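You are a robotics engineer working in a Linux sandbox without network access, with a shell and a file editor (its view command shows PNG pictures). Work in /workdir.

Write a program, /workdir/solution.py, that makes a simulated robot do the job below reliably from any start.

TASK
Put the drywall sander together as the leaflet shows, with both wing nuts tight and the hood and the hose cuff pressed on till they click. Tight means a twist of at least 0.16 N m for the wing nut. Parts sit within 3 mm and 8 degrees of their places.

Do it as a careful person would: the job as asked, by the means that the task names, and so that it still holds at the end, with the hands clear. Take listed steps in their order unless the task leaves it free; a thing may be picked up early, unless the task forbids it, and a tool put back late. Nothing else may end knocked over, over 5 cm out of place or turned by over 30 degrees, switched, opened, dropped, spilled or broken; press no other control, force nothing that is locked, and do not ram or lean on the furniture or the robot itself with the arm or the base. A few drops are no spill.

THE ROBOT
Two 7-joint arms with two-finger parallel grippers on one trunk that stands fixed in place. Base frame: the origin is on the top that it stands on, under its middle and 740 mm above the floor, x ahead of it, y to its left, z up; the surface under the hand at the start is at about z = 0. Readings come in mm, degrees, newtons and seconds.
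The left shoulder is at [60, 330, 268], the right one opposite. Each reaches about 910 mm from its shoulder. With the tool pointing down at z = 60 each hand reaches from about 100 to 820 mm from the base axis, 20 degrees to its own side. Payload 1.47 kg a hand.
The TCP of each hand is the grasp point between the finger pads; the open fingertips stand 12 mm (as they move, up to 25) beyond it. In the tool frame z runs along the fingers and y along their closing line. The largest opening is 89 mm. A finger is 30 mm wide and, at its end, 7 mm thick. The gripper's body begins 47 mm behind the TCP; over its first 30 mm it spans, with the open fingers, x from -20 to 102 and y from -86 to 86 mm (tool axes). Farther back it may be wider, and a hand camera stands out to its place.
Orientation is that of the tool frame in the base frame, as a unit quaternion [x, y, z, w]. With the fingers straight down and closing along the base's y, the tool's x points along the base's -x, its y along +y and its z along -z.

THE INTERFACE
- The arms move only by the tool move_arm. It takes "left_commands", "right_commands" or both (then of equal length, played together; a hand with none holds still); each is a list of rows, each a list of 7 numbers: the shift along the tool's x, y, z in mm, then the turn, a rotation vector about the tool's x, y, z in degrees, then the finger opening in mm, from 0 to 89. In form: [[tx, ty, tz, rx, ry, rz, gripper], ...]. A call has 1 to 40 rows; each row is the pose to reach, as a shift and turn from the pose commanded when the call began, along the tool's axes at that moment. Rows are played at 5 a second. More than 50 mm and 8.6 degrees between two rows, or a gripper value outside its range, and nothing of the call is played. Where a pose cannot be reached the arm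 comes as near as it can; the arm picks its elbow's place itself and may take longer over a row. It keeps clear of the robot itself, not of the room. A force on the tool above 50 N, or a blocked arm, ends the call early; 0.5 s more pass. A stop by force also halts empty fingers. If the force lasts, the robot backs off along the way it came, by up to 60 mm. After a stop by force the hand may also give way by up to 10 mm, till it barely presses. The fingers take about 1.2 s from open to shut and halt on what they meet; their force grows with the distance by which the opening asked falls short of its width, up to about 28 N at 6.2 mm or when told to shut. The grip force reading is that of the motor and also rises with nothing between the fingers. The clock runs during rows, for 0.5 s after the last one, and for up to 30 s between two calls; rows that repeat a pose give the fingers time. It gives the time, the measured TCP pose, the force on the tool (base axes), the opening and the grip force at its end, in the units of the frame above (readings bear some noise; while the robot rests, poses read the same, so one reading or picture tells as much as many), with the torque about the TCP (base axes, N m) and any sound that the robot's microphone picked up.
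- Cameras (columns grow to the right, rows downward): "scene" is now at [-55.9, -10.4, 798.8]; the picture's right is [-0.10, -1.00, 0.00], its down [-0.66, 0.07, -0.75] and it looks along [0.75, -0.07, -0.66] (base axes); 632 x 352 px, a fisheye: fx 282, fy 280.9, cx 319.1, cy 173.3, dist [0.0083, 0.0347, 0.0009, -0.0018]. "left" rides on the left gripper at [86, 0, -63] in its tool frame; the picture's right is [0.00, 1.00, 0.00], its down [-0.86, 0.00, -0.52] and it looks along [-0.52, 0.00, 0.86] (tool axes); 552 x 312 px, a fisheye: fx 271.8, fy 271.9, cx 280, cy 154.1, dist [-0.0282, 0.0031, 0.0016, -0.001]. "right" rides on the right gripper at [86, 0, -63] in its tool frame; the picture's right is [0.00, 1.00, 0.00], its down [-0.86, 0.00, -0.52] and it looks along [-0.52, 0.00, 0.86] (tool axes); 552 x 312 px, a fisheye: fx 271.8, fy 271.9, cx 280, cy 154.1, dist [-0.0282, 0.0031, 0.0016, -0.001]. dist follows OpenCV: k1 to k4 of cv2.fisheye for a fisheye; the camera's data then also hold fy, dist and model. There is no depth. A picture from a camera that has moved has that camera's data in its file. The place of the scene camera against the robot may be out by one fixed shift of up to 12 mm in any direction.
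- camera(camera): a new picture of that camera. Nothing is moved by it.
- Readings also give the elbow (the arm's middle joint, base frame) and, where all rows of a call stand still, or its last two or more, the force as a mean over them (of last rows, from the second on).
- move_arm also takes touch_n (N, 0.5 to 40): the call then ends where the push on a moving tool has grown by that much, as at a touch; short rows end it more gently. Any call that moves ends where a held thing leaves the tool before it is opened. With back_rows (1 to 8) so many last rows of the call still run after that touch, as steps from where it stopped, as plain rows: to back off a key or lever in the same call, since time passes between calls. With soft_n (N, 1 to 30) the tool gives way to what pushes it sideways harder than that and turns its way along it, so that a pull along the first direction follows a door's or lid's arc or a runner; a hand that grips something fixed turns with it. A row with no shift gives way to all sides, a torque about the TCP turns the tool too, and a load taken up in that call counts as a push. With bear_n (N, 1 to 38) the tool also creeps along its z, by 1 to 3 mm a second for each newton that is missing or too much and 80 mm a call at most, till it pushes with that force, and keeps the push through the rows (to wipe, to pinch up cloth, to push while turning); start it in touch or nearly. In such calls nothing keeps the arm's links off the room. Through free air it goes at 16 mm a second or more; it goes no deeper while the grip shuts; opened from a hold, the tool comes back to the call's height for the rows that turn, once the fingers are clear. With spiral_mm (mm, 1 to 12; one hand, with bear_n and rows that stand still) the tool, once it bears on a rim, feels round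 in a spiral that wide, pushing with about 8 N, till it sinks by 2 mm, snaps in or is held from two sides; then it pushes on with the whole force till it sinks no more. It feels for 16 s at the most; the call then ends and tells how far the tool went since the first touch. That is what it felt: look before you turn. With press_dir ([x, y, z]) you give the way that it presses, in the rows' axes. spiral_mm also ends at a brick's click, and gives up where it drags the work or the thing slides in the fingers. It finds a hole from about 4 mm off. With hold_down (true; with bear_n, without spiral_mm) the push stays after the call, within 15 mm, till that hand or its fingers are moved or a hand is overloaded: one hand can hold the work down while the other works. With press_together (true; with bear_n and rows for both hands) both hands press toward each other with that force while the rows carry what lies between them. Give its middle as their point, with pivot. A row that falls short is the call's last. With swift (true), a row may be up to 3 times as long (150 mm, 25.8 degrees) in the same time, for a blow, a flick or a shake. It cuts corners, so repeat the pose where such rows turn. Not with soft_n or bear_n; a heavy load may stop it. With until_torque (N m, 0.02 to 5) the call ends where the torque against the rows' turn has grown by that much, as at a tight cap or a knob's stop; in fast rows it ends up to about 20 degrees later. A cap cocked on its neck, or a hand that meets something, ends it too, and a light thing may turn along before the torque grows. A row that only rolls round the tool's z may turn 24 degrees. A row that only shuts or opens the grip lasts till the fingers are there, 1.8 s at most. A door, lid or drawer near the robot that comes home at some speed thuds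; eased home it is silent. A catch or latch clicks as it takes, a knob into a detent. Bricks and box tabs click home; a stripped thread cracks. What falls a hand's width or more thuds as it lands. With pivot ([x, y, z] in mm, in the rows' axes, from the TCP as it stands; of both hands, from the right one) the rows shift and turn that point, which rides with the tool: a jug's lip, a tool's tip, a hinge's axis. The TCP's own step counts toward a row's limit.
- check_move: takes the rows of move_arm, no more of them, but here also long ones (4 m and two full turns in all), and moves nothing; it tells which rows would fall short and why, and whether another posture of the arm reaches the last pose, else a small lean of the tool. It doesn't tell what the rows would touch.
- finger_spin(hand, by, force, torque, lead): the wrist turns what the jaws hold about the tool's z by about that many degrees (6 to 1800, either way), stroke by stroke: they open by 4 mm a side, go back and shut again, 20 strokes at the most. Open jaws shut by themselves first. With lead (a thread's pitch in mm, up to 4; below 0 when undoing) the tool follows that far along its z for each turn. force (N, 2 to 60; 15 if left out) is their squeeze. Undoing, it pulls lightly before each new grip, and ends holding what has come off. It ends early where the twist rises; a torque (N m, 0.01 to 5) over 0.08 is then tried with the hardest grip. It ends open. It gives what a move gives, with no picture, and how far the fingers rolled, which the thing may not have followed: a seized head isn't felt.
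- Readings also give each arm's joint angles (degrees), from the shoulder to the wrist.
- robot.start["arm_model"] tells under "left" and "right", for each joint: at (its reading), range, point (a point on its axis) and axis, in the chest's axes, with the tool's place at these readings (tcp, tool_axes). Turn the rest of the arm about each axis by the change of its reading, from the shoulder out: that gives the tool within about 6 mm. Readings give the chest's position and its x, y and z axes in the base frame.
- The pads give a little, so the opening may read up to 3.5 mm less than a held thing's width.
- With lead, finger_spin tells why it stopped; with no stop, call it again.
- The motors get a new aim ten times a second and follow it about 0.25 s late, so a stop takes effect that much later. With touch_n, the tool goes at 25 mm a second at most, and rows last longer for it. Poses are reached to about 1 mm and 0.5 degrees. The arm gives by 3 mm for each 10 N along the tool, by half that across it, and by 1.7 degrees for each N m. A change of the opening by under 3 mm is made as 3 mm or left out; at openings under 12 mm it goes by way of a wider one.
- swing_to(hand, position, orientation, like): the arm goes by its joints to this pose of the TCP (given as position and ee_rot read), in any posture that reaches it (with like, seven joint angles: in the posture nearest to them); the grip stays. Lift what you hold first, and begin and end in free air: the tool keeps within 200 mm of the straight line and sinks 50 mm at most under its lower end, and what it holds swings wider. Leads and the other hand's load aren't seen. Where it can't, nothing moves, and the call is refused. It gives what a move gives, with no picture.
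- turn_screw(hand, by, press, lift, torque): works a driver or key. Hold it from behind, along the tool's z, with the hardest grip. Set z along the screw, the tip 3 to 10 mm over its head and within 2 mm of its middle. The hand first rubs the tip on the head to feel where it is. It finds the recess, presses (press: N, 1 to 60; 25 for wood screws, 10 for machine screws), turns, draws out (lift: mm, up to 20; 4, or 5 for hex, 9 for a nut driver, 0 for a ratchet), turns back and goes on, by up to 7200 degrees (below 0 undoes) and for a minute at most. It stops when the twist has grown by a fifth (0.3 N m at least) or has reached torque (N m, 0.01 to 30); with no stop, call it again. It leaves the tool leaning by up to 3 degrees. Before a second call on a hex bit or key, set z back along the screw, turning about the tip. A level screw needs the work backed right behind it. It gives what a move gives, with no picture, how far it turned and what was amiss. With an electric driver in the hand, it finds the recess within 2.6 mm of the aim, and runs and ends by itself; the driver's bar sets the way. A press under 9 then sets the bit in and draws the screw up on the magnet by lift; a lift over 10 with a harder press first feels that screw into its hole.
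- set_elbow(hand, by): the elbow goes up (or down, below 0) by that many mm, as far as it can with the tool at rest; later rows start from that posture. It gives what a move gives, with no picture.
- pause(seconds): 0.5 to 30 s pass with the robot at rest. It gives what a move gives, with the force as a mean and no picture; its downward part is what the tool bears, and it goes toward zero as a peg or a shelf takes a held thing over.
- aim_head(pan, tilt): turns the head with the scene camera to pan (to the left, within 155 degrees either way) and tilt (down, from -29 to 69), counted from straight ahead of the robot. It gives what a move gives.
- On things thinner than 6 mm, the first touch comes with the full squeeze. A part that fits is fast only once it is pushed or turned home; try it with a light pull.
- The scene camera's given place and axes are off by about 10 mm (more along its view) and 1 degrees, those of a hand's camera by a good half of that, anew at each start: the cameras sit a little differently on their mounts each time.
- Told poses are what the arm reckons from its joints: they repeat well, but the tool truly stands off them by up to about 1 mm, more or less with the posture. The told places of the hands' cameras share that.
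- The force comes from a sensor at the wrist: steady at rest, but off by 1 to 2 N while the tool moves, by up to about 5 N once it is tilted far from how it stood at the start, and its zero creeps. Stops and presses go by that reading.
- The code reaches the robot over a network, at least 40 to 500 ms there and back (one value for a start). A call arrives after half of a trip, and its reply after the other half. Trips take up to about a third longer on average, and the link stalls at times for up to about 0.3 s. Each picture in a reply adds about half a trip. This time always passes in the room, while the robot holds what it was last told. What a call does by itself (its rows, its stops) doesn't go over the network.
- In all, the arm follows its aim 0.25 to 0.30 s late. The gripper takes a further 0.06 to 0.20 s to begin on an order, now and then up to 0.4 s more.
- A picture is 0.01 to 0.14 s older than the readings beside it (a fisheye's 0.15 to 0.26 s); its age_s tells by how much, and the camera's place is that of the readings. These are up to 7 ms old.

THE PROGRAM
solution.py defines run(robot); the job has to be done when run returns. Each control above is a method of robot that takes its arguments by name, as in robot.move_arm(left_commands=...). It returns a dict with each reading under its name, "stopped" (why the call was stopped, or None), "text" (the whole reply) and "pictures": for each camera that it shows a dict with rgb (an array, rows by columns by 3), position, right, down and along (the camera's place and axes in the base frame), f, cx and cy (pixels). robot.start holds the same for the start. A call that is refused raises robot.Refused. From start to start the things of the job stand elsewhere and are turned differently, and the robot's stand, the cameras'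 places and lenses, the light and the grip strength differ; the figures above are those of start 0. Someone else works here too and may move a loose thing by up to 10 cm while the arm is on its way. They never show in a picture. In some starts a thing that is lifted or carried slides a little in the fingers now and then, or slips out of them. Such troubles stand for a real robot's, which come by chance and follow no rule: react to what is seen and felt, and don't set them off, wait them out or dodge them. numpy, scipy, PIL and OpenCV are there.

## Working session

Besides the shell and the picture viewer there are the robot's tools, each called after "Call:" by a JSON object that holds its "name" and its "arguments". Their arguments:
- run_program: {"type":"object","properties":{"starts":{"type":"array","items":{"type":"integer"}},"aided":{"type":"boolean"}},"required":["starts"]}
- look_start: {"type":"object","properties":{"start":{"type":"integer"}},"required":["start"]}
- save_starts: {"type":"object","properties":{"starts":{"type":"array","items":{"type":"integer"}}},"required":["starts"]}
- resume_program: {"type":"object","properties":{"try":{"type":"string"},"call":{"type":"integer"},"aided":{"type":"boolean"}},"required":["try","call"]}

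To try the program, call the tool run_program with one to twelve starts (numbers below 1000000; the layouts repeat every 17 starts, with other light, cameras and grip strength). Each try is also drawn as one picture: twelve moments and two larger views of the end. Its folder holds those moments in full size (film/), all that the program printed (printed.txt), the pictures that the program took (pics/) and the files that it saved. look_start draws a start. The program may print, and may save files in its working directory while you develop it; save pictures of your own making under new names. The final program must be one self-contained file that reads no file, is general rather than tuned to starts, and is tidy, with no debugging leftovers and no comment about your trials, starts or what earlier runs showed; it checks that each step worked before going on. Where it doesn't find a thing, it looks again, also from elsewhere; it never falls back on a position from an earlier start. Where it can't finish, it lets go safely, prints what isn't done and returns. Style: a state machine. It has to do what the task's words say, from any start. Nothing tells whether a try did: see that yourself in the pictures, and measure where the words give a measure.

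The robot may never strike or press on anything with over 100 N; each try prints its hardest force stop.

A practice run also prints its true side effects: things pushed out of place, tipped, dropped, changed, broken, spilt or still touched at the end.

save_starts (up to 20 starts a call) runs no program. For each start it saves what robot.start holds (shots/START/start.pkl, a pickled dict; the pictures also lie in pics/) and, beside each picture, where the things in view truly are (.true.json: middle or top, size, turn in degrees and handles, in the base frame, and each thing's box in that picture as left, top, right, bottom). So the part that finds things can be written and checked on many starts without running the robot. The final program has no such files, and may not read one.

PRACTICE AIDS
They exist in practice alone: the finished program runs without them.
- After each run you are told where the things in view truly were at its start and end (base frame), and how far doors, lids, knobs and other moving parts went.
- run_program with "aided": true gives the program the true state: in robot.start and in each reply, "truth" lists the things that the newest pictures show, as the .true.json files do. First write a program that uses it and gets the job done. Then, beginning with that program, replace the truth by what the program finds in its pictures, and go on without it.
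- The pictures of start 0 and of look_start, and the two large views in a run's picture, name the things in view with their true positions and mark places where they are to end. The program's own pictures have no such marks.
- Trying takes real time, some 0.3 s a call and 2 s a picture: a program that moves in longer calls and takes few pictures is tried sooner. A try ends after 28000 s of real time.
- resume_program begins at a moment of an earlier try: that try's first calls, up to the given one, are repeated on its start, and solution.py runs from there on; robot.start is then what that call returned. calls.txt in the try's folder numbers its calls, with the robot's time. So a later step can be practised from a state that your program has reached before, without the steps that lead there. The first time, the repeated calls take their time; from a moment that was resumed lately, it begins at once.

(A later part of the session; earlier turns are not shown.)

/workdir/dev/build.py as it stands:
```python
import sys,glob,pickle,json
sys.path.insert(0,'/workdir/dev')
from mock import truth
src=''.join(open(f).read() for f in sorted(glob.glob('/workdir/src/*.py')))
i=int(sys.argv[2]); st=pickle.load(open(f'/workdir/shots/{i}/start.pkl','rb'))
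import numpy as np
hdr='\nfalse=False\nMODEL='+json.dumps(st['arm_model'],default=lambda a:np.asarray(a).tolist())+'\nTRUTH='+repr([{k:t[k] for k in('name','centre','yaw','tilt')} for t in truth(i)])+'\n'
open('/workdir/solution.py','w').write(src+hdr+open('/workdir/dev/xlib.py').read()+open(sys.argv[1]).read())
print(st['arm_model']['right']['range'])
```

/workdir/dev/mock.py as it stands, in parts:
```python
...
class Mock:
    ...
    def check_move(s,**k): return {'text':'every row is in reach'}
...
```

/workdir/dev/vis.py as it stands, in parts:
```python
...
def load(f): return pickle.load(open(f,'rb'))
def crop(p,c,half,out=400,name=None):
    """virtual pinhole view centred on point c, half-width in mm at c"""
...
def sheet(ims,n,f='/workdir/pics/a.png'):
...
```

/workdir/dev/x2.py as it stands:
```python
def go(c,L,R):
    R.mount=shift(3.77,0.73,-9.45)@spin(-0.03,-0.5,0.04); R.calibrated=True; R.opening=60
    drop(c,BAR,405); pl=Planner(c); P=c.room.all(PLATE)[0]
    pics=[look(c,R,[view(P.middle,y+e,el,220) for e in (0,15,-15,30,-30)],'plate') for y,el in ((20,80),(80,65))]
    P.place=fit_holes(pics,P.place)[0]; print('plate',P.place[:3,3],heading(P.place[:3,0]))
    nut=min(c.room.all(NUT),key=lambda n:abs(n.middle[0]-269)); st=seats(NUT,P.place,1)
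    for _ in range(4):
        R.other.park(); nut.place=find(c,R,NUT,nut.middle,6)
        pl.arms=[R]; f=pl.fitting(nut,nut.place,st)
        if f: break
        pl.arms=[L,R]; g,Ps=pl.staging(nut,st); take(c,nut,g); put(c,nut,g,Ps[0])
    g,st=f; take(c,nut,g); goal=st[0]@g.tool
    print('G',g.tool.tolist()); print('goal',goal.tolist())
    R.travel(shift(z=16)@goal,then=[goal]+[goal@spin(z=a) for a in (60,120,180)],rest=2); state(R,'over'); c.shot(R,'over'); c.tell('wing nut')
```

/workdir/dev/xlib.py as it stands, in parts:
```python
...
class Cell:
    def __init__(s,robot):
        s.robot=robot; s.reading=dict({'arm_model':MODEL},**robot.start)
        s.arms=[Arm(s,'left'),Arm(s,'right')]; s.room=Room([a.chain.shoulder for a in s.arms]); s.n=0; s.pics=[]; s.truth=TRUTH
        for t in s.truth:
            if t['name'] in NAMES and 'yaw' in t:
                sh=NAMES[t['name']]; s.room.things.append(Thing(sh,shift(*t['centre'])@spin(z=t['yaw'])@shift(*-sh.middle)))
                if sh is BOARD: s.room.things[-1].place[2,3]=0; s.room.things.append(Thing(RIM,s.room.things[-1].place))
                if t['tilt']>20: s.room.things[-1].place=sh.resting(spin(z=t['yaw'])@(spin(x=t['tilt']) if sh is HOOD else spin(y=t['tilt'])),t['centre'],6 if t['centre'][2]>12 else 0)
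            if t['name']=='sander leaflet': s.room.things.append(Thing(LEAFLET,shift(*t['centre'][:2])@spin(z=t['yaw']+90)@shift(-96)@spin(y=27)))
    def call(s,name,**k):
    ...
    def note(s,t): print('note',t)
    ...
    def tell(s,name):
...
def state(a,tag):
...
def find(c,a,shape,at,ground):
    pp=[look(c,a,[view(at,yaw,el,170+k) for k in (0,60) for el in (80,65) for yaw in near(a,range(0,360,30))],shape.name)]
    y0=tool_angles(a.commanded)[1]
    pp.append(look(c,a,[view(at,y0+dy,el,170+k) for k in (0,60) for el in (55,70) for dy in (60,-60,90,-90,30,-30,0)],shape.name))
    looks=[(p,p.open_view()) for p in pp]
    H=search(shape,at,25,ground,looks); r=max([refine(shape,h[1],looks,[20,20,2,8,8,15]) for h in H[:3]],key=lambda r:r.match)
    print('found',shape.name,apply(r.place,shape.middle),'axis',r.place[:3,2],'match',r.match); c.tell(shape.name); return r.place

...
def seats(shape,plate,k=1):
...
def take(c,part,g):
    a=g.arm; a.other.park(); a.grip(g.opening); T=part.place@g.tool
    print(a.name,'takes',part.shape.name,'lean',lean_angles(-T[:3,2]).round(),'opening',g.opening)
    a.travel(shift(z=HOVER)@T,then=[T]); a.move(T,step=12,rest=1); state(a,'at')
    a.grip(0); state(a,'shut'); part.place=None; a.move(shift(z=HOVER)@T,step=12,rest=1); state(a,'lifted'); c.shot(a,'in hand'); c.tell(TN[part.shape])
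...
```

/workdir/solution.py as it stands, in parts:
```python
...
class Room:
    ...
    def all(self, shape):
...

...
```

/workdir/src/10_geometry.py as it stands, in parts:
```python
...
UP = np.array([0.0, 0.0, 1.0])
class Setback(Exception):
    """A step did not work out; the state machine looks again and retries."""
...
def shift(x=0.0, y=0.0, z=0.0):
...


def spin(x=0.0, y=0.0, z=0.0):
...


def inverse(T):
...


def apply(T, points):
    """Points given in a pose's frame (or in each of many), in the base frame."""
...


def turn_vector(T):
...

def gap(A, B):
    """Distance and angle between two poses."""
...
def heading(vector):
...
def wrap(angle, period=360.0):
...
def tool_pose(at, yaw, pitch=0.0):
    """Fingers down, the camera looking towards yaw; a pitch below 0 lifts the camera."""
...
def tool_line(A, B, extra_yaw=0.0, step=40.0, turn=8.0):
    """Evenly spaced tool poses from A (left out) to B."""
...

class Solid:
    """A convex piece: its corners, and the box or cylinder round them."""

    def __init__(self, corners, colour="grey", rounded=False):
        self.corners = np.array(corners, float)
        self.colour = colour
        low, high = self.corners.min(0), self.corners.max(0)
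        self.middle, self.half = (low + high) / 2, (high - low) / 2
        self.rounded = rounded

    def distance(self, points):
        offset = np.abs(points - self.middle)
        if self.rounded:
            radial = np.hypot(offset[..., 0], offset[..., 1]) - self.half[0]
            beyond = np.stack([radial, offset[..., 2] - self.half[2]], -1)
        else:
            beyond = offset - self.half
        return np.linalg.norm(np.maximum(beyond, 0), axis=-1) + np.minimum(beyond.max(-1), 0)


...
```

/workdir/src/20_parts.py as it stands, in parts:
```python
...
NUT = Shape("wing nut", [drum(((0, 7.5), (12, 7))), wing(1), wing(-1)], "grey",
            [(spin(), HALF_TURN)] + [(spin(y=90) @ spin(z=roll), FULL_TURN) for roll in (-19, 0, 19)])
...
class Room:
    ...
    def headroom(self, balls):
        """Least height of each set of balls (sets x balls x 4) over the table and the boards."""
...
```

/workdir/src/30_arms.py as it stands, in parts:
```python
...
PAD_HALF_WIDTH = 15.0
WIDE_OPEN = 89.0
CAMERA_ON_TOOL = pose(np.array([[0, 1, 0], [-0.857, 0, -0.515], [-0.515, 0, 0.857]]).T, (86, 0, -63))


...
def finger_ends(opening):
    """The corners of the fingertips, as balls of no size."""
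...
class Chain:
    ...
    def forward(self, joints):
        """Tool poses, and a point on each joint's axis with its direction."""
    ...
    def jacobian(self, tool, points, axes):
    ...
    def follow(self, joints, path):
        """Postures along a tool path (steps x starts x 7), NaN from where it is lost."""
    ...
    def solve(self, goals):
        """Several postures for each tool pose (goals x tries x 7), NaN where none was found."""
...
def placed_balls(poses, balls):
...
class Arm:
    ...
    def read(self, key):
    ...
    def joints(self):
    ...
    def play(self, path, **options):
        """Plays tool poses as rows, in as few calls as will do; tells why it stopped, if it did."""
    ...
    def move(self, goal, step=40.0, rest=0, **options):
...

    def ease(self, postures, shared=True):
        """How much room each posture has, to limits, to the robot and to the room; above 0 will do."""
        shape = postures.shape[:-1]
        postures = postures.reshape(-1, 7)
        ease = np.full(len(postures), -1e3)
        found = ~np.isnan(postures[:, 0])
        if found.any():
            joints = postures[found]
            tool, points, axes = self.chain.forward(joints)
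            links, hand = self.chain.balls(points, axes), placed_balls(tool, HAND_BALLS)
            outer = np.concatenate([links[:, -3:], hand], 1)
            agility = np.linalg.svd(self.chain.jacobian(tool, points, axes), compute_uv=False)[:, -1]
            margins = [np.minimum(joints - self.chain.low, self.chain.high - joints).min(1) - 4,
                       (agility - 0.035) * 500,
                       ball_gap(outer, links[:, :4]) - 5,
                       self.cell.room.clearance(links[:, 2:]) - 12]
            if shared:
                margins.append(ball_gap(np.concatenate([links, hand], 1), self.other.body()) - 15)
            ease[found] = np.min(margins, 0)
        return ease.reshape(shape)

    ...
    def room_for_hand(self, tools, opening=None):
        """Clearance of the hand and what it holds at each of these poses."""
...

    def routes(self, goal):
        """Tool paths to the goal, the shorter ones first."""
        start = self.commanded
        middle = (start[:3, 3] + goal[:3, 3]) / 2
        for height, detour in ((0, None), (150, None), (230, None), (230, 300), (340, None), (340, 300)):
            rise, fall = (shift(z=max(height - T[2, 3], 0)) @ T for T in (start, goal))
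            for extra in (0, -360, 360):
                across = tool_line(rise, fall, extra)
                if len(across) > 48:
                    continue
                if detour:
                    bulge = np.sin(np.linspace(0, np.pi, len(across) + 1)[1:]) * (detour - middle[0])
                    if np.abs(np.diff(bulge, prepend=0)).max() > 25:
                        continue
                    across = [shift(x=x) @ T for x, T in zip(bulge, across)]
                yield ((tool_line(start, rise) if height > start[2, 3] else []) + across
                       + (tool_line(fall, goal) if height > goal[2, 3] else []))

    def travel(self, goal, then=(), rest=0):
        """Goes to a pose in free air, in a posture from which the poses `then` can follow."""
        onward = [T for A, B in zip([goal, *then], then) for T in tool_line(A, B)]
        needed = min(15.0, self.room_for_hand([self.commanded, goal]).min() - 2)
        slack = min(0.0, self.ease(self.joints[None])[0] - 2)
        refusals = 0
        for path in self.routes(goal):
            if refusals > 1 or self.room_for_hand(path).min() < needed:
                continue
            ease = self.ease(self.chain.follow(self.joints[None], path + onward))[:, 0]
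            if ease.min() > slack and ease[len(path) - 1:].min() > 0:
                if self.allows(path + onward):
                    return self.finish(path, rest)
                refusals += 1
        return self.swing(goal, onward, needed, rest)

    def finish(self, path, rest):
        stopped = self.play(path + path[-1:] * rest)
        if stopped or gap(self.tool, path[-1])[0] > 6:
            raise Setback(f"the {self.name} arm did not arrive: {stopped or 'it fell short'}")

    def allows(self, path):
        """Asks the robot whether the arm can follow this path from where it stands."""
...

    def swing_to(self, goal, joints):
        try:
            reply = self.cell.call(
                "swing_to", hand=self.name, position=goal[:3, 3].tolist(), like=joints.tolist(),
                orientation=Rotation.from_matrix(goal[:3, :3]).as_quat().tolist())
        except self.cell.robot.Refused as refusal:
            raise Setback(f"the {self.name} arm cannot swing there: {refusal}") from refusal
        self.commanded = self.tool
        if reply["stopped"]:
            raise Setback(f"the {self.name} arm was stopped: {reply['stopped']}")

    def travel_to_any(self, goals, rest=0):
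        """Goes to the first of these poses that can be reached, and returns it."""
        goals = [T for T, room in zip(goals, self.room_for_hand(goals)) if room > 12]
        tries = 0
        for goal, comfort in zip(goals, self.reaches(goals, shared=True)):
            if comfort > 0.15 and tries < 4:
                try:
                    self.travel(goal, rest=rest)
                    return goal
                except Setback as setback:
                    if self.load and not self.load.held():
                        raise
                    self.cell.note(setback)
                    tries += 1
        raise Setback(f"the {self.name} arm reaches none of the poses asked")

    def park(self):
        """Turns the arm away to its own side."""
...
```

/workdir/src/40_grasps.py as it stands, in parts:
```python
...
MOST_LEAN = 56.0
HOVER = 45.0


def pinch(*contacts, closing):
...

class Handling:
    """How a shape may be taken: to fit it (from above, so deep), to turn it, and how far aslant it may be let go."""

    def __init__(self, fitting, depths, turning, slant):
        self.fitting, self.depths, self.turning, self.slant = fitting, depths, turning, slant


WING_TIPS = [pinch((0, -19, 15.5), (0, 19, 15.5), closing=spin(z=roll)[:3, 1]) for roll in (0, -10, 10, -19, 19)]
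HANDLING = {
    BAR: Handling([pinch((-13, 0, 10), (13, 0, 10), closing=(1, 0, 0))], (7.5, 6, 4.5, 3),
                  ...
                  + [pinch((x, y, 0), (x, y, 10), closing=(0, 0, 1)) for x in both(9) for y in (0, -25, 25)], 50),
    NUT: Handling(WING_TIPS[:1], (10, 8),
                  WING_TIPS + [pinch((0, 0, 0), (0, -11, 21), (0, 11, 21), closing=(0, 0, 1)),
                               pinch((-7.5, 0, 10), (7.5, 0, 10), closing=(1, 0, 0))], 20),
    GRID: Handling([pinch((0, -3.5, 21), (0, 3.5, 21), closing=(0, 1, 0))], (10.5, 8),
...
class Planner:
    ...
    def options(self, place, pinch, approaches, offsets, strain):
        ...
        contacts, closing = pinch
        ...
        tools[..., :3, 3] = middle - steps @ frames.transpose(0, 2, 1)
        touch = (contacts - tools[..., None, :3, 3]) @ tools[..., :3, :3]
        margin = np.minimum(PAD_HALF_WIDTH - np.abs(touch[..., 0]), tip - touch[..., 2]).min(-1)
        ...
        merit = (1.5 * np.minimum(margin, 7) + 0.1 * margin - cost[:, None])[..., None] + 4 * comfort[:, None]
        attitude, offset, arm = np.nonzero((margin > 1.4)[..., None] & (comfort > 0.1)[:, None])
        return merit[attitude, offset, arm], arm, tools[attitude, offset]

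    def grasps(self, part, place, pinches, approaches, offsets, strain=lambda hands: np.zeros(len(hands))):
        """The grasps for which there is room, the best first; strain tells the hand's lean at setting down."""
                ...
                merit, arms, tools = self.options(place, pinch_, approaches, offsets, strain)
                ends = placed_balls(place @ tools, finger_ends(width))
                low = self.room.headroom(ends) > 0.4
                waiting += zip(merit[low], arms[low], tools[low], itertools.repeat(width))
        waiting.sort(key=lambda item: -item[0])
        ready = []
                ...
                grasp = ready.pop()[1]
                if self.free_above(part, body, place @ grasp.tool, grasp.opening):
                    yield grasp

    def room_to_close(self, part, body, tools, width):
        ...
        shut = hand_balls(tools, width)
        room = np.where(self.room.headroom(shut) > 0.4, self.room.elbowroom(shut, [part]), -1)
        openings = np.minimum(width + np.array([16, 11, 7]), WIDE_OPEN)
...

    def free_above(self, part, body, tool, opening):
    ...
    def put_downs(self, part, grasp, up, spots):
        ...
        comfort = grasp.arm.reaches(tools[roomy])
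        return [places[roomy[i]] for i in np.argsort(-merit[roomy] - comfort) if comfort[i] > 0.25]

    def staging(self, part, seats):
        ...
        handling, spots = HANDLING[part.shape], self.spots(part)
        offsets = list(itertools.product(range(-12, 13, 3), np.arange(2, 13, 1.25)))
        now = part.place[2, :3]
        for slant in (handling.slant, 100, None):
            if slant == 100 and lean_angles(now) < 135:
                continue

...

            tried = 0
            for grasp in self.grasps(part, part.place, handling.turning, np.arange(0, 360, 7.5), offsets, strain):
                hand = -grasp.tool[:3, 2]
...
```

Call:
{"name": "resume_program", "arguments": {"try": "012_start0", "call": 37, "aided": true}}

```text
start 0: the program crashed; ended at 251 s after 129 calls; force stops 0; side effects: none; picture: runs/018_start0/film.png
truly, at the start (base frame, mm): sander plate middle [397.0, 150.0, 17.0], turned -70.0 degrees; clamp bar middle [405.0, -115.0, 11.0], turned -90.0 degrees; dust grid middle [301.0, 474.0, 17.0], turned -92.0 degrees; clamp bar middle [414.0, -167.0, 11.0], turned 72.0 degrees; suction ring middle [424.0, -230.0, 15.0], turned 178.0 degrees; wing nut middle [214.0, -248.0, 8.0], turned 53.0 degrees; sander hood middle [406.0, 471.0, 46.0], turned -92.0 degrees; wing nut middle [269.0, -168.0, 13.0], turned 95.0 degrees; hose cuff middle [281.0, -261.0, 26.0], turned 77.0 degrees; sander hood board middle [361.0, 472.0, 6.0], turned -92.0 degrees; sander parts board middle [360.0, -185.0, 6.0], turned -90.0 degrees; sander leaflet middle [608.0, 202.0, 133.0], turned -88.0 degrees
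truly, at the end (base frame, mm): sander plate middle [396.0, 148.0, 17.0], turned -70.0 degrees; clamp bar middle [437.0, 35.0, 19.0], turned 110.0 degrees; dust grid middle [301.0, 474.0, 17.0], turned -92.0 degrees; clamp bar middle [414.0, -167.0, 11.0], turned 72.0 degrees; suction ring middle [424.0, -230.0, 15.0], turned 178.0 degrees; wing nut middle [214.0, -248.0, 8.0], turned 53.0 degrees; wing nut middle [310.0, -137.0, 13.0], turned -110.0 degrees; hose cuff middle [281.0, -261.0, 26.0], turned 77.0 degrees; sander parts board middle [360.0, -185.0, 6.0], turned -90.0 degrees; sander leaflet middle [608.0, 202.0, 133.0], turned -88.0 degrees
.3 w 37.2 F [0.  0.1 0.3] T [-0.02, -0.01, 0.0]
shut t 192.7 p [ 310.3 -135.3   33.9] yaw 131.7 w 20.9 F [-0.4  0.1  0.4] T [-0.03, -0.04, 0.0]
lifted t 194.4 p [ 310.5 -136.    78.7] yaw 131.7 w 20.9 F [-0.7 -0.1 -0.1] T [0.01, -0.1, -0.01]
   truth wing nut [214.0, -248.0, 8.0] 53.0 90
   truth wing nut [310.0, -136.0, 58.0] -49.0 90
put lean 5.0 part tilt 91.0
   truth wing nut [214.0, -248.0, 8.0] 53.0 90
   truth wing nut [310.0, -136.0, 59.0] -70.0 90
    move_arm 199.8 stopped in row 6 (left hand): the force on the tool changed by as much as was asked; the commanded pose now lies on the row's line, as far along as the tool got {}
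set down t 199.8 p [ 310.9 -136.4   34.6] yaw 110.7 w 20.9 F [-0.5  0.2  0.5] T [-0.01, -0.06, 0.0]
goal [ 310.83 -136.41   34.25]
   truth wing nut [214.0, -248.0, 8.0] 53.0 90
   truth wing nut [310.0, -136.0, 13.0] -70.0 90
found wing nut [ 309.75 -135.19   13.75] axis [ 0.93  0.35 -0.06] match 0.8404907975460123
   truth wing nut [214.0, -248.0, 8.0] 53.0 90
   truth wing nut [310.0, -136.0, 13.0] -70.0 90
left takes wing nut lean 5.0 opening 37.0
at t 239.8 p [ 311.3 -135.6   35. ] yaw 110.6 w 37.2 F [-0.8 -0.2  0.5] T [0.01, -0.12, -0.01]
shut t 241.2 p [ 311.  -135.5   35.1] yaw 110.6 w 21.1 F [-0.5  0.2  0.4] T [-0.04, -0.08, 0.0]
lifted t 242.9 p [ 311.5 -135.5   79.1] yaw 110.6 w 21.1 F [-0.3  0.2 -0.4] T [-0.03, -0.05, 0.0]
   truth wing nut [214.0, -248.0, 8.0] 53.0 90
   truth wing nut [310.0, -136.0, 57.0] -70.0 90
put lean 5.0 part tilt 93.0
   truth wing nut [214.0, -248.0, 8.0] 53.0 90
   truth wing nut [310.0, -136.0, 58.0] -109.0 90
    move_arm 248.7 stopped in row 6 (left hand): the force on the tool changed by as much as was asked; the commanded pose now lies on the row's line, as far along as the tool got {}
set down t 248.7 p [ 311.3 -137.3   34.9] yaw 70.9 w 21.1 F [-0.6  0.7  1.6] T [-0.04, -0.06, -0.01]
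goal [ 310.64 -136.75   34.31]
   truth wing nut [214.0, -248.0, 8.0] 53.0 90
   truth wing nut [310.0, -137.0, 13.0] -110.0 90
Traceback (most recent call last):
  File "solution.py", line 1222, in run
    try: go(c,L,R)
         ~~^^^^^^^
  File "solution.py", line 1255, in go
    g,st=f; take(c,nut,g); goal=st[0]@g.tool
    ^^^^
TypeError: cannot unpack non-iterable NoneType object
```

```bash
cd /workdir; python3 - <<'EOF'
s=open('src/40_grasps.py').read()
s=s.replace("""        now = part.place[2, :3]
""","""        now = part.place[2, :3]
        if part.shape is NUT and abs(now[0]) > 0.7:
            now = np.array([np.sign(now[0]), 0, 0])
""")
open('src/40_grasps.py','w').write(s)
s=open('dev/xlib.py').read()
s=s.replace("'axis',r.place[:3,2],","'axis',r.place[:3,2],'up',r.place[2,:3],")
open('dev/xlib.py','w').write(s)
EOF
sed -i 's/pl.arms=\[L,R\]; g,Ps=pl.staging(nut,st);/pl.arms=[R] if _ else [L,R]; g,Ps=pl.staging(nut,st);/' dev/x2.py; python3 dev/build.py dev/x2.py 0
```

```text
[[-175.0, 175.0], [-116.0, 118.0], [-175.0, 175.0], [-3.0, 181.0], [-175.0, 175.0], [-95.0, 178.0], [-175.0, 175.0]]
```

Call:
{"name": "resume_program", "arguments": {"try": "012_start0", "call": 37, "aided": true}}

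```text
start 0: the program crashed; ended at 206 s after 112 calls; force stops 0; side effects: none; picture: runs/019_start0/film.png
truly, at the start (base frame, mm): sander plate middle [397.0, 150.0, 17.0], turned -70.0 degrees; clamp bar middle [405.0, -115.0, 11.0], turned -90.0 degrees; dust grid middle [301.0, 474.0, 17.0], turned -92.0 degrees; clamp bar middle [414.0, -167.0, 11.0], turned 72.0 degrees; suction ring middle [424.0, -230.0, 15.0], turned 178.0 degrees; wing nut middle [214.0, -248.0, 8.0], turned 53.0 degrees; sander hood middle [406.0, 471.0, 46.0], turned -92.0 degrees; wing nut middle [269.0, -168.0, 13.0], turned 95.0 degrees; hose cuff middle [281.0, -261.0, 26.0], turned 77.0 degrees; sander hood board middle [361.0, 472.0, 6.0], turned -92.0 degrees; sander parts board middle [360.0, -185.0, 6.0], turned -90.0 degrees; sander leaflet middle [608.0, 202.0, 133.0], turned -88.0 degrees
truly, at the end (base frame, mm): sander plate middle [396.0, 148.0, 17.0], turned -70.0 degrees; clamp bar middle [437.0, 35.0, 19.0], turned 110.0 degrees; dust grid middle [301.0, 474.0, 17.0], turned -92.0 degrees; clamp bar middle [414.0, -167.0, 11.0], turned 72.0 degrees; suction ring middle [424.0, -230.0, 15.0], turned 178.0 degrees; wing nut middle [214.0, -248.0, 8.0], turned 53.0 degrees; sander hood middle [406.0, 471.0, 46.0], turned -92.0 degrees; wing nut middle [309.0, -136.0, 13.0], turned -150.0 degrees; hose cuff middle [281.0, -261.0, 26.0], turned 77.0 degrees; sander parts board middle [360.0, -185.0, 6.0], turned -90.0 degrees; orange crew t-shirt middle [192.0, 843.0, 44.0], its own corners (two of the hem, then the upper outer ends) [[98.0, 835.0, 3.0], [202.0, 862.0, 2.0], [111.0, 714.0, 12.0], [123.0, 902.0, 1.0]], the middle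 of its top edge [302.0, 811.0, 4.0], 12% lying open; sander hood board middle [361.0, 472.0, 6.0], turned -92.0 degrees; sander leaflet middle [608.0, 202.0, 133.0], turned -88.0 degrees
.2  0.4] T [0.05, 0.07, -0.01]
shut t 164.8 p [ 313.5 -130.5   34.4] yaw -149.3 w 20.9 F [ 0.5 -0.5  0.7] T [0.07, 0.06, -0.01]
lifted t 166.7 p [ 312.9 -130.    78.8] yaw -149.3 w 20.9 F [-0.1  0.   0.2] T [0.02, 0.02, 0.01]
   truth wing nut [214.0, -248.0, 8.0] 53.0 90
   truth wing nut [310.0, -133.0, 58.0] 37.0 92
put lean 8.0 part tilt 90.0
   truth wing nut [214.0, -248.0, 8.0] 53.0 90
   truth wing nut [311.0, -135.0, 58.0] 132.0 89
    move_arm 175.1 stopped in row 6 (right hand): the force on the tool changed by as much as was asked; the commanded pose now lies on the row's line, as far along as the tool got {}
set down t 175.1 p [ 312.7 -135.5   34.9] yaw -10.1 w 20.9 F [ 0.1 -0.2  0.6] T [0.04, 0.03, 0.01]
goal [ 312.63 -135.46   33.8 ]
   truth wing nut [214.0, -248.0, 8.0] 53.0 90
   truth wing nut [309.0, -135.0, 13.0] 170.0 90
found wing nut [ 307.51 -133.97   14.52] axis [-0.18 -0.98  0.  ] up [-0.96  0.29  0.  ] match 0.6906077348066298
   truth wing nut [214.0, -248.0, 8.0] 53.0 90
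   truth wing nut [309.0, -135.0, 13.0] 170.0 90
right takes wing nut lean 9.0 opening 37.0
at t 194.6 p [ 304.2 -133.2   35.2] yaw 169.6 w 37.2 F [ 0.3 -0.5  0.3] T [0.09, 0.03, 0.01]
shut t 195.8 p [ 304.2 -133.3   35. ] yaw 169.6 w 20.9 F [ 0.2 -0.4  0.2] T [0.08, 0.03, 0.01]
lifted t 197.5 p [ 304.6 -132.8   80.2] yaw 169.6 w 20.9 F [ 0.2 -0.4  0.1] T [0.07, 0.01, 0.0]
   truth wing nut [214.0, -248.0, 8.0] 53.0 90
   truth wing nut [309.0, -134.0, 58.0] 168.0 90
put lean 8.0 part tilt 90.0
   truth wing nut [214.0, -248.0, 8.0] 53.0 90
   truth wing nut [311.0, -134.0, 56.0] 158.0 89
    move_arm 203.3 stopped in row 5 (right hand): the force on the tool changed by as much as was asked; the commanded pose now lies on the row's line, as far along as the tool got {}
set down t 203.3 p [ 312.8 -133.6   35.5] yaw -150.0 w 20.9 F [ 0.  -0.7  1. ] T [0.08, 0.02, 0.0]
goal [ 312.31 -133.66   33.8 ]
   truth wing nut [214.0, -248.0, 8.0] 53.0 90
   truth wing nut [309.0, -136.0, 13.0] -150.0 90
Traceback (most recent call last):
  File "solution.py", line 1224, in run
    try: go(c,L,R)
         ~~^^^^^^^
  File "solution.py", line 1257, in go
    g,st=f; take(c,nut,g); goal=st[0]@g.tool
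    ^^^^
TypeError: cannot unpack non-iterable NoneType object
```

```bash
cd /workdir; grep -E "found|takes" runs/019_start0/printed.txt; python3 - <<'EOF'
import sys,pickle; sys.path.insert(0,'/workdir/dev')
from ds import *
from vis import crop
d=pickle.load(open('/workdir/runs/019_start0/data.pkl','rb'))['pics']
print([(i,p['tag']) for i,p in enumerate(d)])
ims=[]
for i,p in enumerate(d):
    if p['tag'] in('in hand','turned','set'):
        c=p['tool'][:3,3]+p['tool'][:3,2]*20
    elif p['tag']=='wing nut': c=(269,-168,13) if i<4 else (310,-135,13)
    else: continue
    for k in('position','right','down','along'): p[k]=np.array(p[k])
    ims.append(crop(p,c,36,250,f"{i} {p['tag']}"))
sheet(ims[:15],5)
EOF
```

```text
found wing nut [ 268.53 -167.14   14.07] axis [-0.99 -0.1  -0.05] up [-0.96  0.28 -0.05] match 0.8433734939759037
left takes wing nut lean 9.0 opening 28.0
found wing nut [ 310.5  -137.03   13.97] axis [-0.94 -0.34 -0.04] up [-0.95 -0.3  -0.04] match 0.8514285714285714
right takes wing nut lean 10.0 opening 37.0
found wing nut [ 311.51 -132.88   13.86] axis [-0.51  0.86 -0.06] up [-0.96  0.26 -0.06] match 0.8901098901098901
right takes wing nut lean 8.0 opening 37.0
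found wing nut [ 307.51 -133.97   14.52] axis [-0.18 -0.98  0.  ] up [-0.96  0.29  0.  ] match 0.6906077348066298
right takes wing nut lean 9.0 opening 37.0
[(0, 'plate'), (1, 'plate'), (2, 'wing nut'), (3, 'wing nut'), (4, 'in hand'), (5, 'turned'), (6, 'set'), (7, 'wing nut'), (8, 'wing nut'), (9, 'in hand'), (10, 'turned'), (11, 'set'), (12, 'wing nut'), (13, 'wing nut'), (14, 'in hand'), (15, 'turned'), (16, 'set'), (17, 'wing nut'), (18, 'wing nut'), (19, 'in hand'), (20, 'turned'), (21, 'set')]
```

View /workdir/pics/a.png

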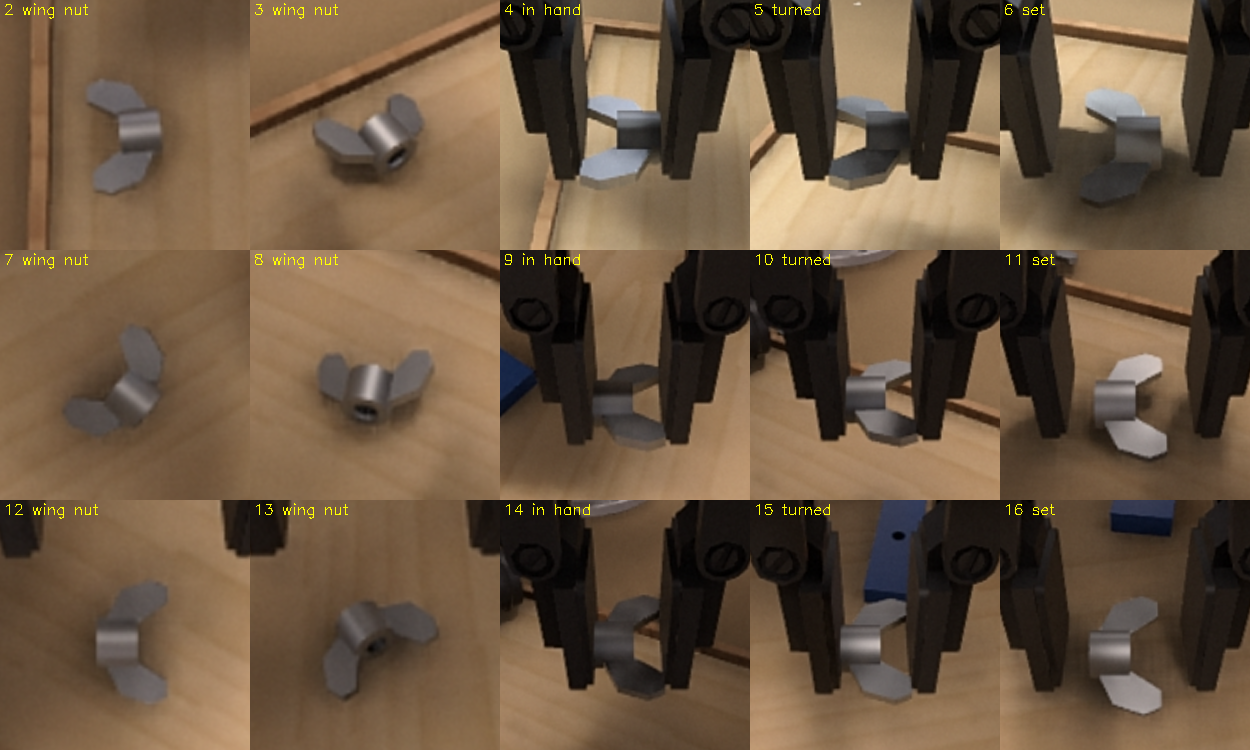

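```bash
cd /workdir; python3 - <<'EOF'
s=open('src/40_grasps.py').read()
s=s.replace("""        if part.shape is NUT and abs(now[0]) > 0.7:
            now = np.array([np.sign(now[0]), 0, 0])
""","""        pinches = handling.turning + ([wing_tips(now)] if part.shape is NUT else [])
""")
s=s.replace("self.grasps(part, part.place, handling.turning, np.arange(0, 360, 7.5)","self.grasps(part, part.place, pinches, np.arange(0, 360, 7.5)")
s=s.replace('''WING_TIPS = [pinch((0, -19, 15.5), (0, 19, 15.5), closing=spin(z=roll)[:3, 1]) for roll in (0, -10, 10, -19, 19)]
''','')
s=s.replace('''class Handling:''','''def wing_tips(up):
    """The level pinch across a nut's wing tips, given the way that is up in the nut's frame."""
    roll = np.clip(wrap(heading(up), 180), -25, 25) if abs(up[2]) < 0.7 else 0
    edge = -1.5 * np.sign(roll)
    return pinch((-edge, -19, 16), (edge, 19, 16), closing=spin(z=roll)[:3, 1])


class Handling:''')
s=s.replace('''    NUT: Handling(WING_TIPS[:1], (10, 8),
                  WING_TIPS + [pinch((0, 0, 0), (0, -11, 21), (0, 11, 21), closing=(0, 0, 1)),
                               pinch((-7.5, 0, 10), (7.5, 0, 10), closing=(1, 0, 0))], 20),''','''    NUT: Handling([wing_tips(UP)], (10, 8),
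                  [pinch((0, 0, 0), (0, -11, 21), (0, 11, 21), closing=(0, 0, 1)),
                   pinch((-7.5, 0, 10), (7.5, 0, 10), closing=(1, 0, 0))], 24),''')
s=s.replace("""        touch = (contacts""","""        sunk = np.maximum(0.3 - self.room.headroom(placed_balls(place @ tools, finger_ends(np.ptp(span)))), 0)
        tools[..., :3, 3] += sunk[..., None] * place[2, :3]
        touch = (contacts""")
s=s.replace("np.nonzero((margin > 1.4)[..., None] &","np.nonzero(((margin > 1.4) & (sunk < 2))[..., None] &")
s=s.replace("""                ends = placed_balls(place @ tools, finger_ends(width))
                low = self.room.headroom(ends) > 0.4
                waiting += zip(merit[low], arms[low], tools[low], itertools.repeat(width))
""","""                waiting += zip(merit, arms, tools, itertools.repeat(width))
""")
s=s.replace("np.where(self.room.headroom(shut) > 0.4,","np.where(self.room.headroom(shut) > 0.2,")
s=s.replace("range(-12, 13, 3), np.arange(2, 13, 1.25))","range(-12, 13, 2), np.arange(2, 13, 1.5))")
open('src/40_grasps.py','w').write(s)
s=open('dev/xlib.py').read()
s=s.replace("c.tell(shape.name); return r.place","c.tell(shape.name); return shift(z=ground-apply(r.place,shape.corners)[:,2].min())@r.place")
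s=s.replace("a.travel(shift(z=HOVER)@T,then=[T]); a.move(T,step=12,rest=1); state(a,'at')","a.travel(shift(z=HOVER)@T,then=[T]); a.move(shift(z=8)@T,step=15,rest=1); floor=c.room.headroom(placed_balls([T],finger_ends(g.width)))[0]<1; a.move(shift(z=-4*floor)@T,step=2,touch_n=2.5); print('planned',T[:3,3],floor); state(a,'at')")
s=s.replace("spin(y=t['tilt'])),t['centre']","spin(y=t['tilt'])@spin(z=17*(sh is NUT))),t['centre']")
open('dev/xlib.py','w').write(s)
EOF
python3 dev/build.py dev/x2.py 0; export OMP_NUM_THREADS=1; timeout 550 python3 dev/t1.py '[0,1]' | grep -E "nut|start"; grep -n camera runs/019_start0/calls.txt | sed -n 18,24p
```

```text
[[-175.0, 175.0], [-116.0, 118.0], [-175.0, 175.0], [-3.0, 181.0], [-175.0, 175.0], [-95.0, 178.0], [-175.0, 175.0]]
== start 0
wing nut     [ 214. -248.    7.] l w21 o7 lean 2>2 tilt 90 at [ 350. -164.] (0.6s) | r w37 o16 lean 37>30 tilt 23 at [ 362. -163.] (0.9s) | fit l o16 n18 (0.2s)
wing nut     [ 269. -168.   13.] l w21 o16 lean 2>2 tilt 90 at [ 325. -164.] (0.5s) | r w37 o16 lean 37>30 tilt 23 at [ 337. -163.] (0.9s) | fit l o16 n18 (0.2s)
== start 1
wing nut     [ 147. -211.    7.] l w37 o16 lean 30>36 tilt 24 at [ 282. -200.] (1.2s) | fit l o16 n18 (0.3s)
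wing nut     [ 206. -276.   13.] r w37 o16 lean 38>30 tilt 23 at [ 335. -207.] (1.2s) | fit l o16 n18 (0.3s)
71:71 105.1 s camera
75:75 109.8 s camera
83:83 122.7 s camera
86:86 125.8 s camera
93:93 136.0 s camera
96:96 139.5 s camera
100:100 144.3 s camera
```

Call:
{"name": "resume_program", "arguments": {"try": "019_start0", "call": 76, "aided": true}}

```text
start 0: the program crashed; ended at 111 s after 0 calls; force stops 0; side effects: none; picture: runs/020_start0/film.png
truly, at the start (base frame, mm): sander plate middle [397.0, 150.0, 17.0], turned -70.0 degrees; clamp bar middle [405.0, -115.0, 11.0], turned -90.0 degrees; dust grid middle [301.0, 474.0, 17.0], turned -92.0 degrees; clamp bar middle [414.0, -167.0, 11.0], turned 72.0 degrees; suction ring middle [424.0, -230.0, 15.0], turned 178.0 degrees; wing nut middle [214.0, -248.0, 8.0], turned 53.0 degrees; sander hood middle [406.0, 471.0, 46.0], turned -92.0 degrees; wing nut middle [269.0, -168.0, 13.0], turned 95.0 degrees; hose cuff middle [281.0, -261.0, 26.0], turned 77.0 degrees; sander hood board middle [361.0, 472.0, 6.0], turned -92.0 degrees; sander parts board middle [360.0, -185.0, 6.0], turned -90.0 degrees; sander leaflet middle [608.0, 202.0, 133.0], turned -88.0 degrees
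truly, at the end (base frame, mm): sander plate middle [396.0, 148.0, 17.0], turned -70.0 degrees; clamp bar middle [437.0, 35.0, 19.0], turned 110.0 degrees; dust grid middle [301.0, 474.0, 17.0], turned -92.0 degrees; clamp bar middle [414.0, -167.0, 11.0], turned 72.0 degrees; suction ring middle [424.0, -230.0, 15.0], turned 178.0 degrees; wing nut middle [214.0, -248.0, 8.0], turned 53.0 degrees; sander hood middle [406.0, 471.0, 46.0], turned -92.0 degrees; wing nut middle [311.0, -138.0, 13.0], turned -70.0 degrees; hose cuff middle [281.0, -261.0, 26.0], turned 77.0 degrees; sander parts board middle [360.0, -185.0, 6.0], turned -90.0 degrees; sander leaflet middle [608.0, 202.0, 133.0], turned -88.0 degrees
Traceback (most recent call last):
  File "solution.py", line 1229, in run
    try: go(c,L,R)
         ~~^^^^^^^
  File "solution.py", line 1254, in go
    pics=[look(c,R,[view(P.middle,y+e,el,220) for e in (0,15,-15,30,-30)],'plate') for y,el in ((20,80),(80,65))]
          ~~~~^^^^^^^^^^^^^^^^^^^^^^^^^^^^^^^^^^^^^^^^^^^^^^^^^^^^^^^^^^^^^^^^^^^^
  File "solution.py", line 1198, in look
    a.travel_to_any(goals,rest=1); return c.shot(a,tag)
    ~~~~~~~~~~~~~~~^^^^^^^^^^^^^^
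  File "solution.py", line 925, in travel_to_any
    raise Setback(f"the {self.name} arm reaches none of the poses asked")
<run_path>.Setback: the right arm reaches none of the poses asked
```

```bash
cd /workdir; python3 - <<'EOF'
s=open('dev/x2.py').read()
s=s.replace("R.opening=60\n","R.opening=60; L.park()\n")
s=s.replace("st=seats(NUT,P.place,1)","st=seats(NUT,P.place,1); nut.place=shift(42,30)@nut.place")
s=s.replace("pl.arms=[R] if _ else [L,R]; ","")
open('dev/x2.py','w').write(s)
EOF
python3 dev/build.py dev/x2.py 0
```

```text
[[-175.0, 175.0], [-116.0, 118.0], [-175.0, 175.0], [-3.0, 181.0], [-175.0, 175.0], [-95.0, 178.0], [-175.0, 175.0]]
```

Call:
{"name": "resume_program", "arguments": {"try": "019_start0", "call": 76, "aided": true}}

```text
start 0: the program crashed; ended at 147 s after 21 calls; force stops 0; side effects: none; picture: runs/021_start0/film.png
truly, at the start (base frame, mm): sander plate middle [397.0, 150.0, 17.0], turned -70.0 degrees; clamp bar middle [405.0, -115.0, 11.0], turned -90.0 degrees; dust grid middle [301.0, 474.0, 17.0], turned -92.0 degrees; clamp bar middle [414.0, -167.0, 11.0], turned 72.0 degrees; suction ring middle [424.0, -230.0, 15.0], turned 178.0 degrees; wing nut middle [214.0, -248.0, 8.0], turned 53.0 degrees; sander hood middle [406.0, 471.0, 46.0], turned -92.0 degrees; wing nut middle [269.0, -168.0, 13.0], turned 95.0 degrees; hose cuff middle [281.0, -261.0, 26.0], turned 77.0 degrees; sander hood board middle [361.0, 472.0, 6.0], turned -92.0 degrees; sander parts board middle [360.0, -185.0, 6.0], turned -90.0 degrees; sander leaflet middle [608.0, 202.0, 133.0], turned -88.0 degrees
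truly, at the end (base frame, mm): sander plate middle [396.0, 148.0, 17.0], turned -70.0 degrees; clamp bar middle [437.0, 35.0, 19.0], turned 110.0 degrees; dust grid middle [301.0, 474.0, 17.0], turned -92.0 degrees; clamp bar middle [414.0, -167.0, 11.0], turned 72.0 degrees; suction ring middle [424.0, -230.0, 15.0], turned 178.0 degrees; wing nut middle [214.0, -248.0, 8.0], turned 53.0 degrees; sander hood middle [406.0, 471.0, 46.0], turned -92.0 degrees; wing nut middle [311.0, -138.0, 13.0], turned -70.0 degrees; hose cuff middle [281.0, -261.0, 26.0], turned 77.0 degrees; sander parts board middle [360.0, -185.0, 6.0], turned -90.0 degrees; orange crew t-shirt middle [192.0, 843.0, 44.0], its own corners (two of the hem, then the upper outer ends) [[98.0, 835.0, 3.0], [202.0, 862.0, 2.0], [111.0, 714.0, 12.0], [123.0, 902.0, 1.0]], the middle of its top edge [302.0, 811.0, 4.0], 12% lying open; sander hood board middle [361.0, 472.0, 6.0], turned -92.0 degrees; sander leaflet middle [608.0, 202.0, 133.0], turned -88.0 degrees
plate [395.41 149.25   0.  ] -70.10265904501273
found wing nut [ 310.1  -137.05   13.95] axis [-0.94 -0.35  0.01] up [-0.96 -0.28  0.01] match 0.8
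   truth wing nut [214.0, -248.0, 8.0] 53.0 90
   truth wing nut [311.0, -138.0, 13.0] -70.0 90
right takes wing nut lean 37.0 opening 53.331015705131975
Traceback (most recent call last):
  File "solution.py", line 1229, in run
    try: go(c,L,R)
         ~~^^^^^^^
  File "solution.py", line 1261, in go
    g,Ps=pl.staging(nut,st); take(c,nut,g); put(c,nut,g,Ps[0])
                             ~~~~^^^^^^^^^
  File "solution.py", line 1243, in take
    a.travel(shift(z=HOVER)@T,then=[T]); a.move(shift(z=8)@T,step=15,rest=1); floor=c.room.headroom(placed_balls([T],finger_ends(g.width)))[0]<1; a.move(shift(z=-4*floor)@T,step=2,touch_n=2.5); print('planned',T[:3,3],floor); state(a,'at')
    ~~~~~~~~^^^^^^^^^^^^^^^^^^^^^^^^^^^
  File "solution.py", line 840, in travel
    return self.swing(goal, onward, needed, rest)
           ~~~~~~~~~~^^^^^^^^^^^^^^^^^^^^^^^^^^^^
  File "solution.py", line 898, in swing
    raise Setback(f"no clear way for the {self.name} arm")
<run_path>.Setback: no clear way for the right arm
```

```bash
cd /workdir; python3 - <<'EOF'
s=open('src/30_arms.py').read()
a=s.index("    def routes(self"); b=s.index("    def swing_to(self")
s=s[:a]+'''    def routes(self, goal):
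        """Tool paths to the goal, the shorter ones first."""
        start = self.commanded
        for height, extra in itertools.product((0, 150, 230), (0, -360, 360)):
            rise, fall = (shift(z=max(height - T[2, 3], 0)) @ T for T in (start, goal))
            across = tool_line(rise, fall, extra)
            if len(across) <= 40:
                yield ((tool_line(start, rise) if height > start[2, 3] else []) + across
                       + (tool_line(fall, goal) if height > goal[2, 3] else []))

    def postures(self, goal, then=(), shared=True):
        """Postures at a pose from which the poses `then` can follow, with their comfort, the best first."""
        postures = self.chain.solve(goal[None])[0]
        postures = postures[self.ease(postures, shared) > 0]
        if not len(postures):
            return []
        comfort = self.comfort(self.chain.follow(postures, [goal] + polyline(goal, then)), shared).min(0)
        return [(postures[i], comfort[i]) for i in np.argsort(-comfort) if comfort[i] > 0]

    def travel(self, goal, then=(), rest=0):
        """Goes to a pose in free air, in a posture from which the poses `then` can follow."""
        onward = polyline(goal, then)
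        postures = self.postures(goal, then)
        needed = min(20.0, self.room_for_hand([self.commanded, goal]).min() - 3)
        slack = min(0.0, self.ease(self.joints[None])[0] - 3)
        refusals = 0
        for path in self.routes(goal):
            if refusals < 2 and self.room_for_hand(path).min() > needed:
                along = self.chain.follow(self.joints[None], path + onward)[:, 0]
                comfort = self.comfort(along[len(path) - 1:]).min()
                if self.ease(along).min() > slack and comfort > (0.5 * postures[0][1] if postures else 0):
                    if self.allows(path + onward):
                        return self.finish(path, rest)
                    refusals += 1
        for posture, _ in postures[:4]:
            corners = self.joint_path(posture, needed, slack)
            if corners is not None and self.swing(corners, goal) and self.allows([goal] + onward):
                return self.finish([goal], rest)
        raise Setback(f"no clear way for the {self.name} arm")

    def finish(self, path, rest):
        stopped = self.play(path + path[-1:] * rest)
        if stopped or gap(self.tool, path[-1])[0] > 6:
            raise Setback(f"the {self.name} arm did not arrive: {stopped or 'it fell short'}")

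    def allows(self, path):
        """Asks the robot whether the arm can follow this path from where it stands."""
        back = inverse(self.commanded)
        picks = np.unique(np.linspace(0, len(path) - 1, 40).round().astype(int))
        steps = [back @ path[i] for i in picks]
        rows = [[*map(float, T[:3, 3]), *map(float, turn_vector(T)), float(self.opening)] for T in steps]
        reply = self.cell.robot.check_move(**{f"{self.name}_commands": rows})
        return "fall short" not in reply["text"]

    def joint_path(self, end, needed, slack):
        """Corners of a clear path in joint space, found by trying ever wider detours."""
        start = self.joints
        parts = np.linspace(0, 1, 14)[1:, None]
        for spread in (0, 8, 15, 25, 35, 45, 60, 60, 80):
            count = 40 if spread else 1
            noise = spread * self.cell.dice.normal(size=(count, 3, 7))
            noise[..., 1] -= spread
            ways = np.tile(np.linspace(start, end, 4), (count, 1, 1))
            ways[:, 1:3] += 0.7 * noise[:, :1] + 0.5 * noise[:, 1:] + 0.2 * np.array([1, -1])[:, None] * (start - end)
            ways = np.clip(ways, np.minimum(self.chain.low + 8, start), np.maximum(self.chain.high - 8, start))
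            postures = (ways[:, :-1, None] + parts * np.diff(ways, axis=1)[:, :, None]).reshape(count, -1, 7)
            clear = self.ease(postures, agile=False).min(1) > slack
            for way in sorted(ways[clear], key=lambda way: np.abs(np.diff(way, axis=0)).sum())[:8]:
                fine = np.vstack([np.linspace(a, b, 30) for a, b in zip(way, way[1:])])
                tools = self.chain.forward(fine)[0]
                away = np.linalg.norm(tools[:, None, :3, 3] - tools[[0, -1], :3, 3], axis=-1).min(1)
                if np.all(self.room_for_hand(tools) > np.minimum(needed + 0.3 * away, 35)):
                    return way if spread else way[[0, -1]]
        return None

    def swing(self, corners, goal):
        """Follows a path in joint space, in hops short enough for the robot to take them straight."""
        for start, end in zip(corners, corners[1:]):
            postures = np.linspace(start, end, 25)
            tools, done = self.chain.forward(postures)[0], 0
            while done < 24:
                for reach in range(24, done, -1):
                    points = tools[done:reach + 1, :3, 3]
                    astray = np.linalg.norm(points - np.linspace(points[0], points[-1], len(points)), axis=1).max()
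                    if astray < 140 and points[:, 2].min() > points[[0, -1], 2].min() - 30:
                        break
                last = reach == 24 and np.array_equal(end, corners[-1])
                if not self.swing_to(goal if last else tools[reach], postures[reach]):
                    return False
                done = reach
        return True

'''+s[b:]
a=s.index("    def swing_to(self"); b=s.index("    def travel_to_any")
s=s[:a]+'''    def swing_to(self, goal, joints):
        try:
            reply = self.cell.call(
                "swing_to", hand=self.name, position=goal[:3, 3].tolist(), like=joints.tolist(),
                orientation=Rotation.from_matrix(goal[:3, :3]).as_quat().tolist())
        except self.cell.robot.Refused as refusal:
            self.cell.note(refusal)
            return False
        self.commanded = self.tool
        if reply["stopped"]:
            raise Setback(f"the {self.name} arm was stopped: {reply['stopped']}")
        if np.abs(self.joints - joints).max() >= 12: print('   swing off', self.joints - joints)
        return np.abs(self.joints - joints).max() < 12

'''+s[b:]
s=s.replace("def ease(self, postures, shared=True):","def ease(self, postures, shared=True, agile=True):")
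s=s.replace("""            agility = np.linalg.svd(self.chain.jacobian(tool, points, axes), compute_uv=False)[:, -1]
""","")
s=s.replace("""                       (agility - 0.035) * 500,
""","")
s=s.replace("""            if shared:
                margins""","""            if agile:
                agility = np.linalg.svd(self.chain.jacobian(tool, points, axes), compute_uv=False)[:, -1]
                margins.append((agility - 0.035) * 500)
            if shared:
                margins""")
open('src/30_arms.py','w').write(s)
s=open('src/10_geometry.py').read()
s=s.replace('''class Solid:''','''def polyline(start, corners):
    return [T for A, B in zip([start, *corners], corners) for T in tool_line(A, B)]


class Solid:''')
open('src/10_geometry.py','w').write(s)
s=open('src/40_grasps.py').read()
s=s.replace("""                if self.free_above(part, body, place @ grasp.tool, grasp.opening):
""","""                tool = place @ grasp.tool
                if self.free_above(part, body, tool, grasp.opening) and grasp.arm.can_descend(tool):
""")
s=s.replace("""        return [places[roomy[i]] for i in np.argsort(-merit[roomy] - comfort) if comfort[i] > 0.25]""","""        best = [roomy[i] for i in np.argsort(-merit[roomy] - comfort) if comfort[i] > 0.25][:14]
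        return [places[i] for i in best if grasp.arm.can_descend(tools[i])]""")
s=s.replace("HOVER = 45.0\n","")
open('src/40_grasps.py','w').write(s)
s=open('src/30_arms.py').read()
s=s.replace("WIDE_OPEN = 89.0\n","WIDE_OPEN = 89.0\nHOVER = 45.0\n")
s=s.replace('''    def travel(self, goal''','''    def can_descend(self, goal):
        postures = self.postures(shift(z=HOVER) @ goal, [goal], shared=False)
        return bool(postures) and postures[0][1] > 0.08

    def travel(self, goal''')
open('src/30_arms.py','w').write(s)
s=open('dev/xlib.py').read()
s=s.replace("s.n=0; s.pics=[];","s.n=0; s.dice=np.random.default_rng(0); s.pics=[];")
open('dev/xlib.py','w').write(s)
EOF
python3 dev/build.py dev/x2.py 0; cat > dev/t4.py <<'EOF'
import sys; sys.path.insert(0,'/workdir'); sys.path.insert(0,'/workdir/dev')
import solution as S
from solution import *
from mock import Mock,truth
m=Mock(S,0); c=Cell(m); L,R=c.arms; L.park()
rng=np.random.default_rng(0); n=bad=0; t0=time.time(); c.n=0
for i in range(80):
    d=rng.uniform(0,2*np.pi); l=rng.uniform(0,55)
    G=shift(rng.uniform(120,480),rng.uniform(-450,300),45)@spin(l*np.cos(d),l*np.sin(d))@tool_pose((0,0,0),rng.uniform(0,360))
    if R.room_for_hand([G])[0]<2 or not R.can_descend(G): continue
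    n+=1
    try: R.travel(shift(z=45)@G,then=[G])
    except Setback as e: bad+=1; print(e,G[:3,3],G[:3,2],R.joints,R.postures(shift(z=45)@G,[G])[:1])
print(n,bad,time.time()-t0,c.n)
EOF
export OMP_NUM_THREADS=1; python3 dev/t4.py
```

```text
[[-175.0, 175.0], [-116.0, 118.0], [-175.0, 175.0], [-3.0, 181.0], [-175.0, 175.0], [-95.0, 178.0], [-175.0, 175.0]]
no clear way for the right arm [165.65 198.58  45.  ] [ 0.75 -0.23 -0.62] [ 11.92  14.55  67.65 132.7  160.26 -23.33  -5.07] []
no clear way for the right arm [178.88  55.3   45.  ] [ 0.34 -0.31 -0.89] [   1.53   14.65   69.9   138.89   13.36   34.14 -152.07] []
47 2 4.706082582473755 80
```

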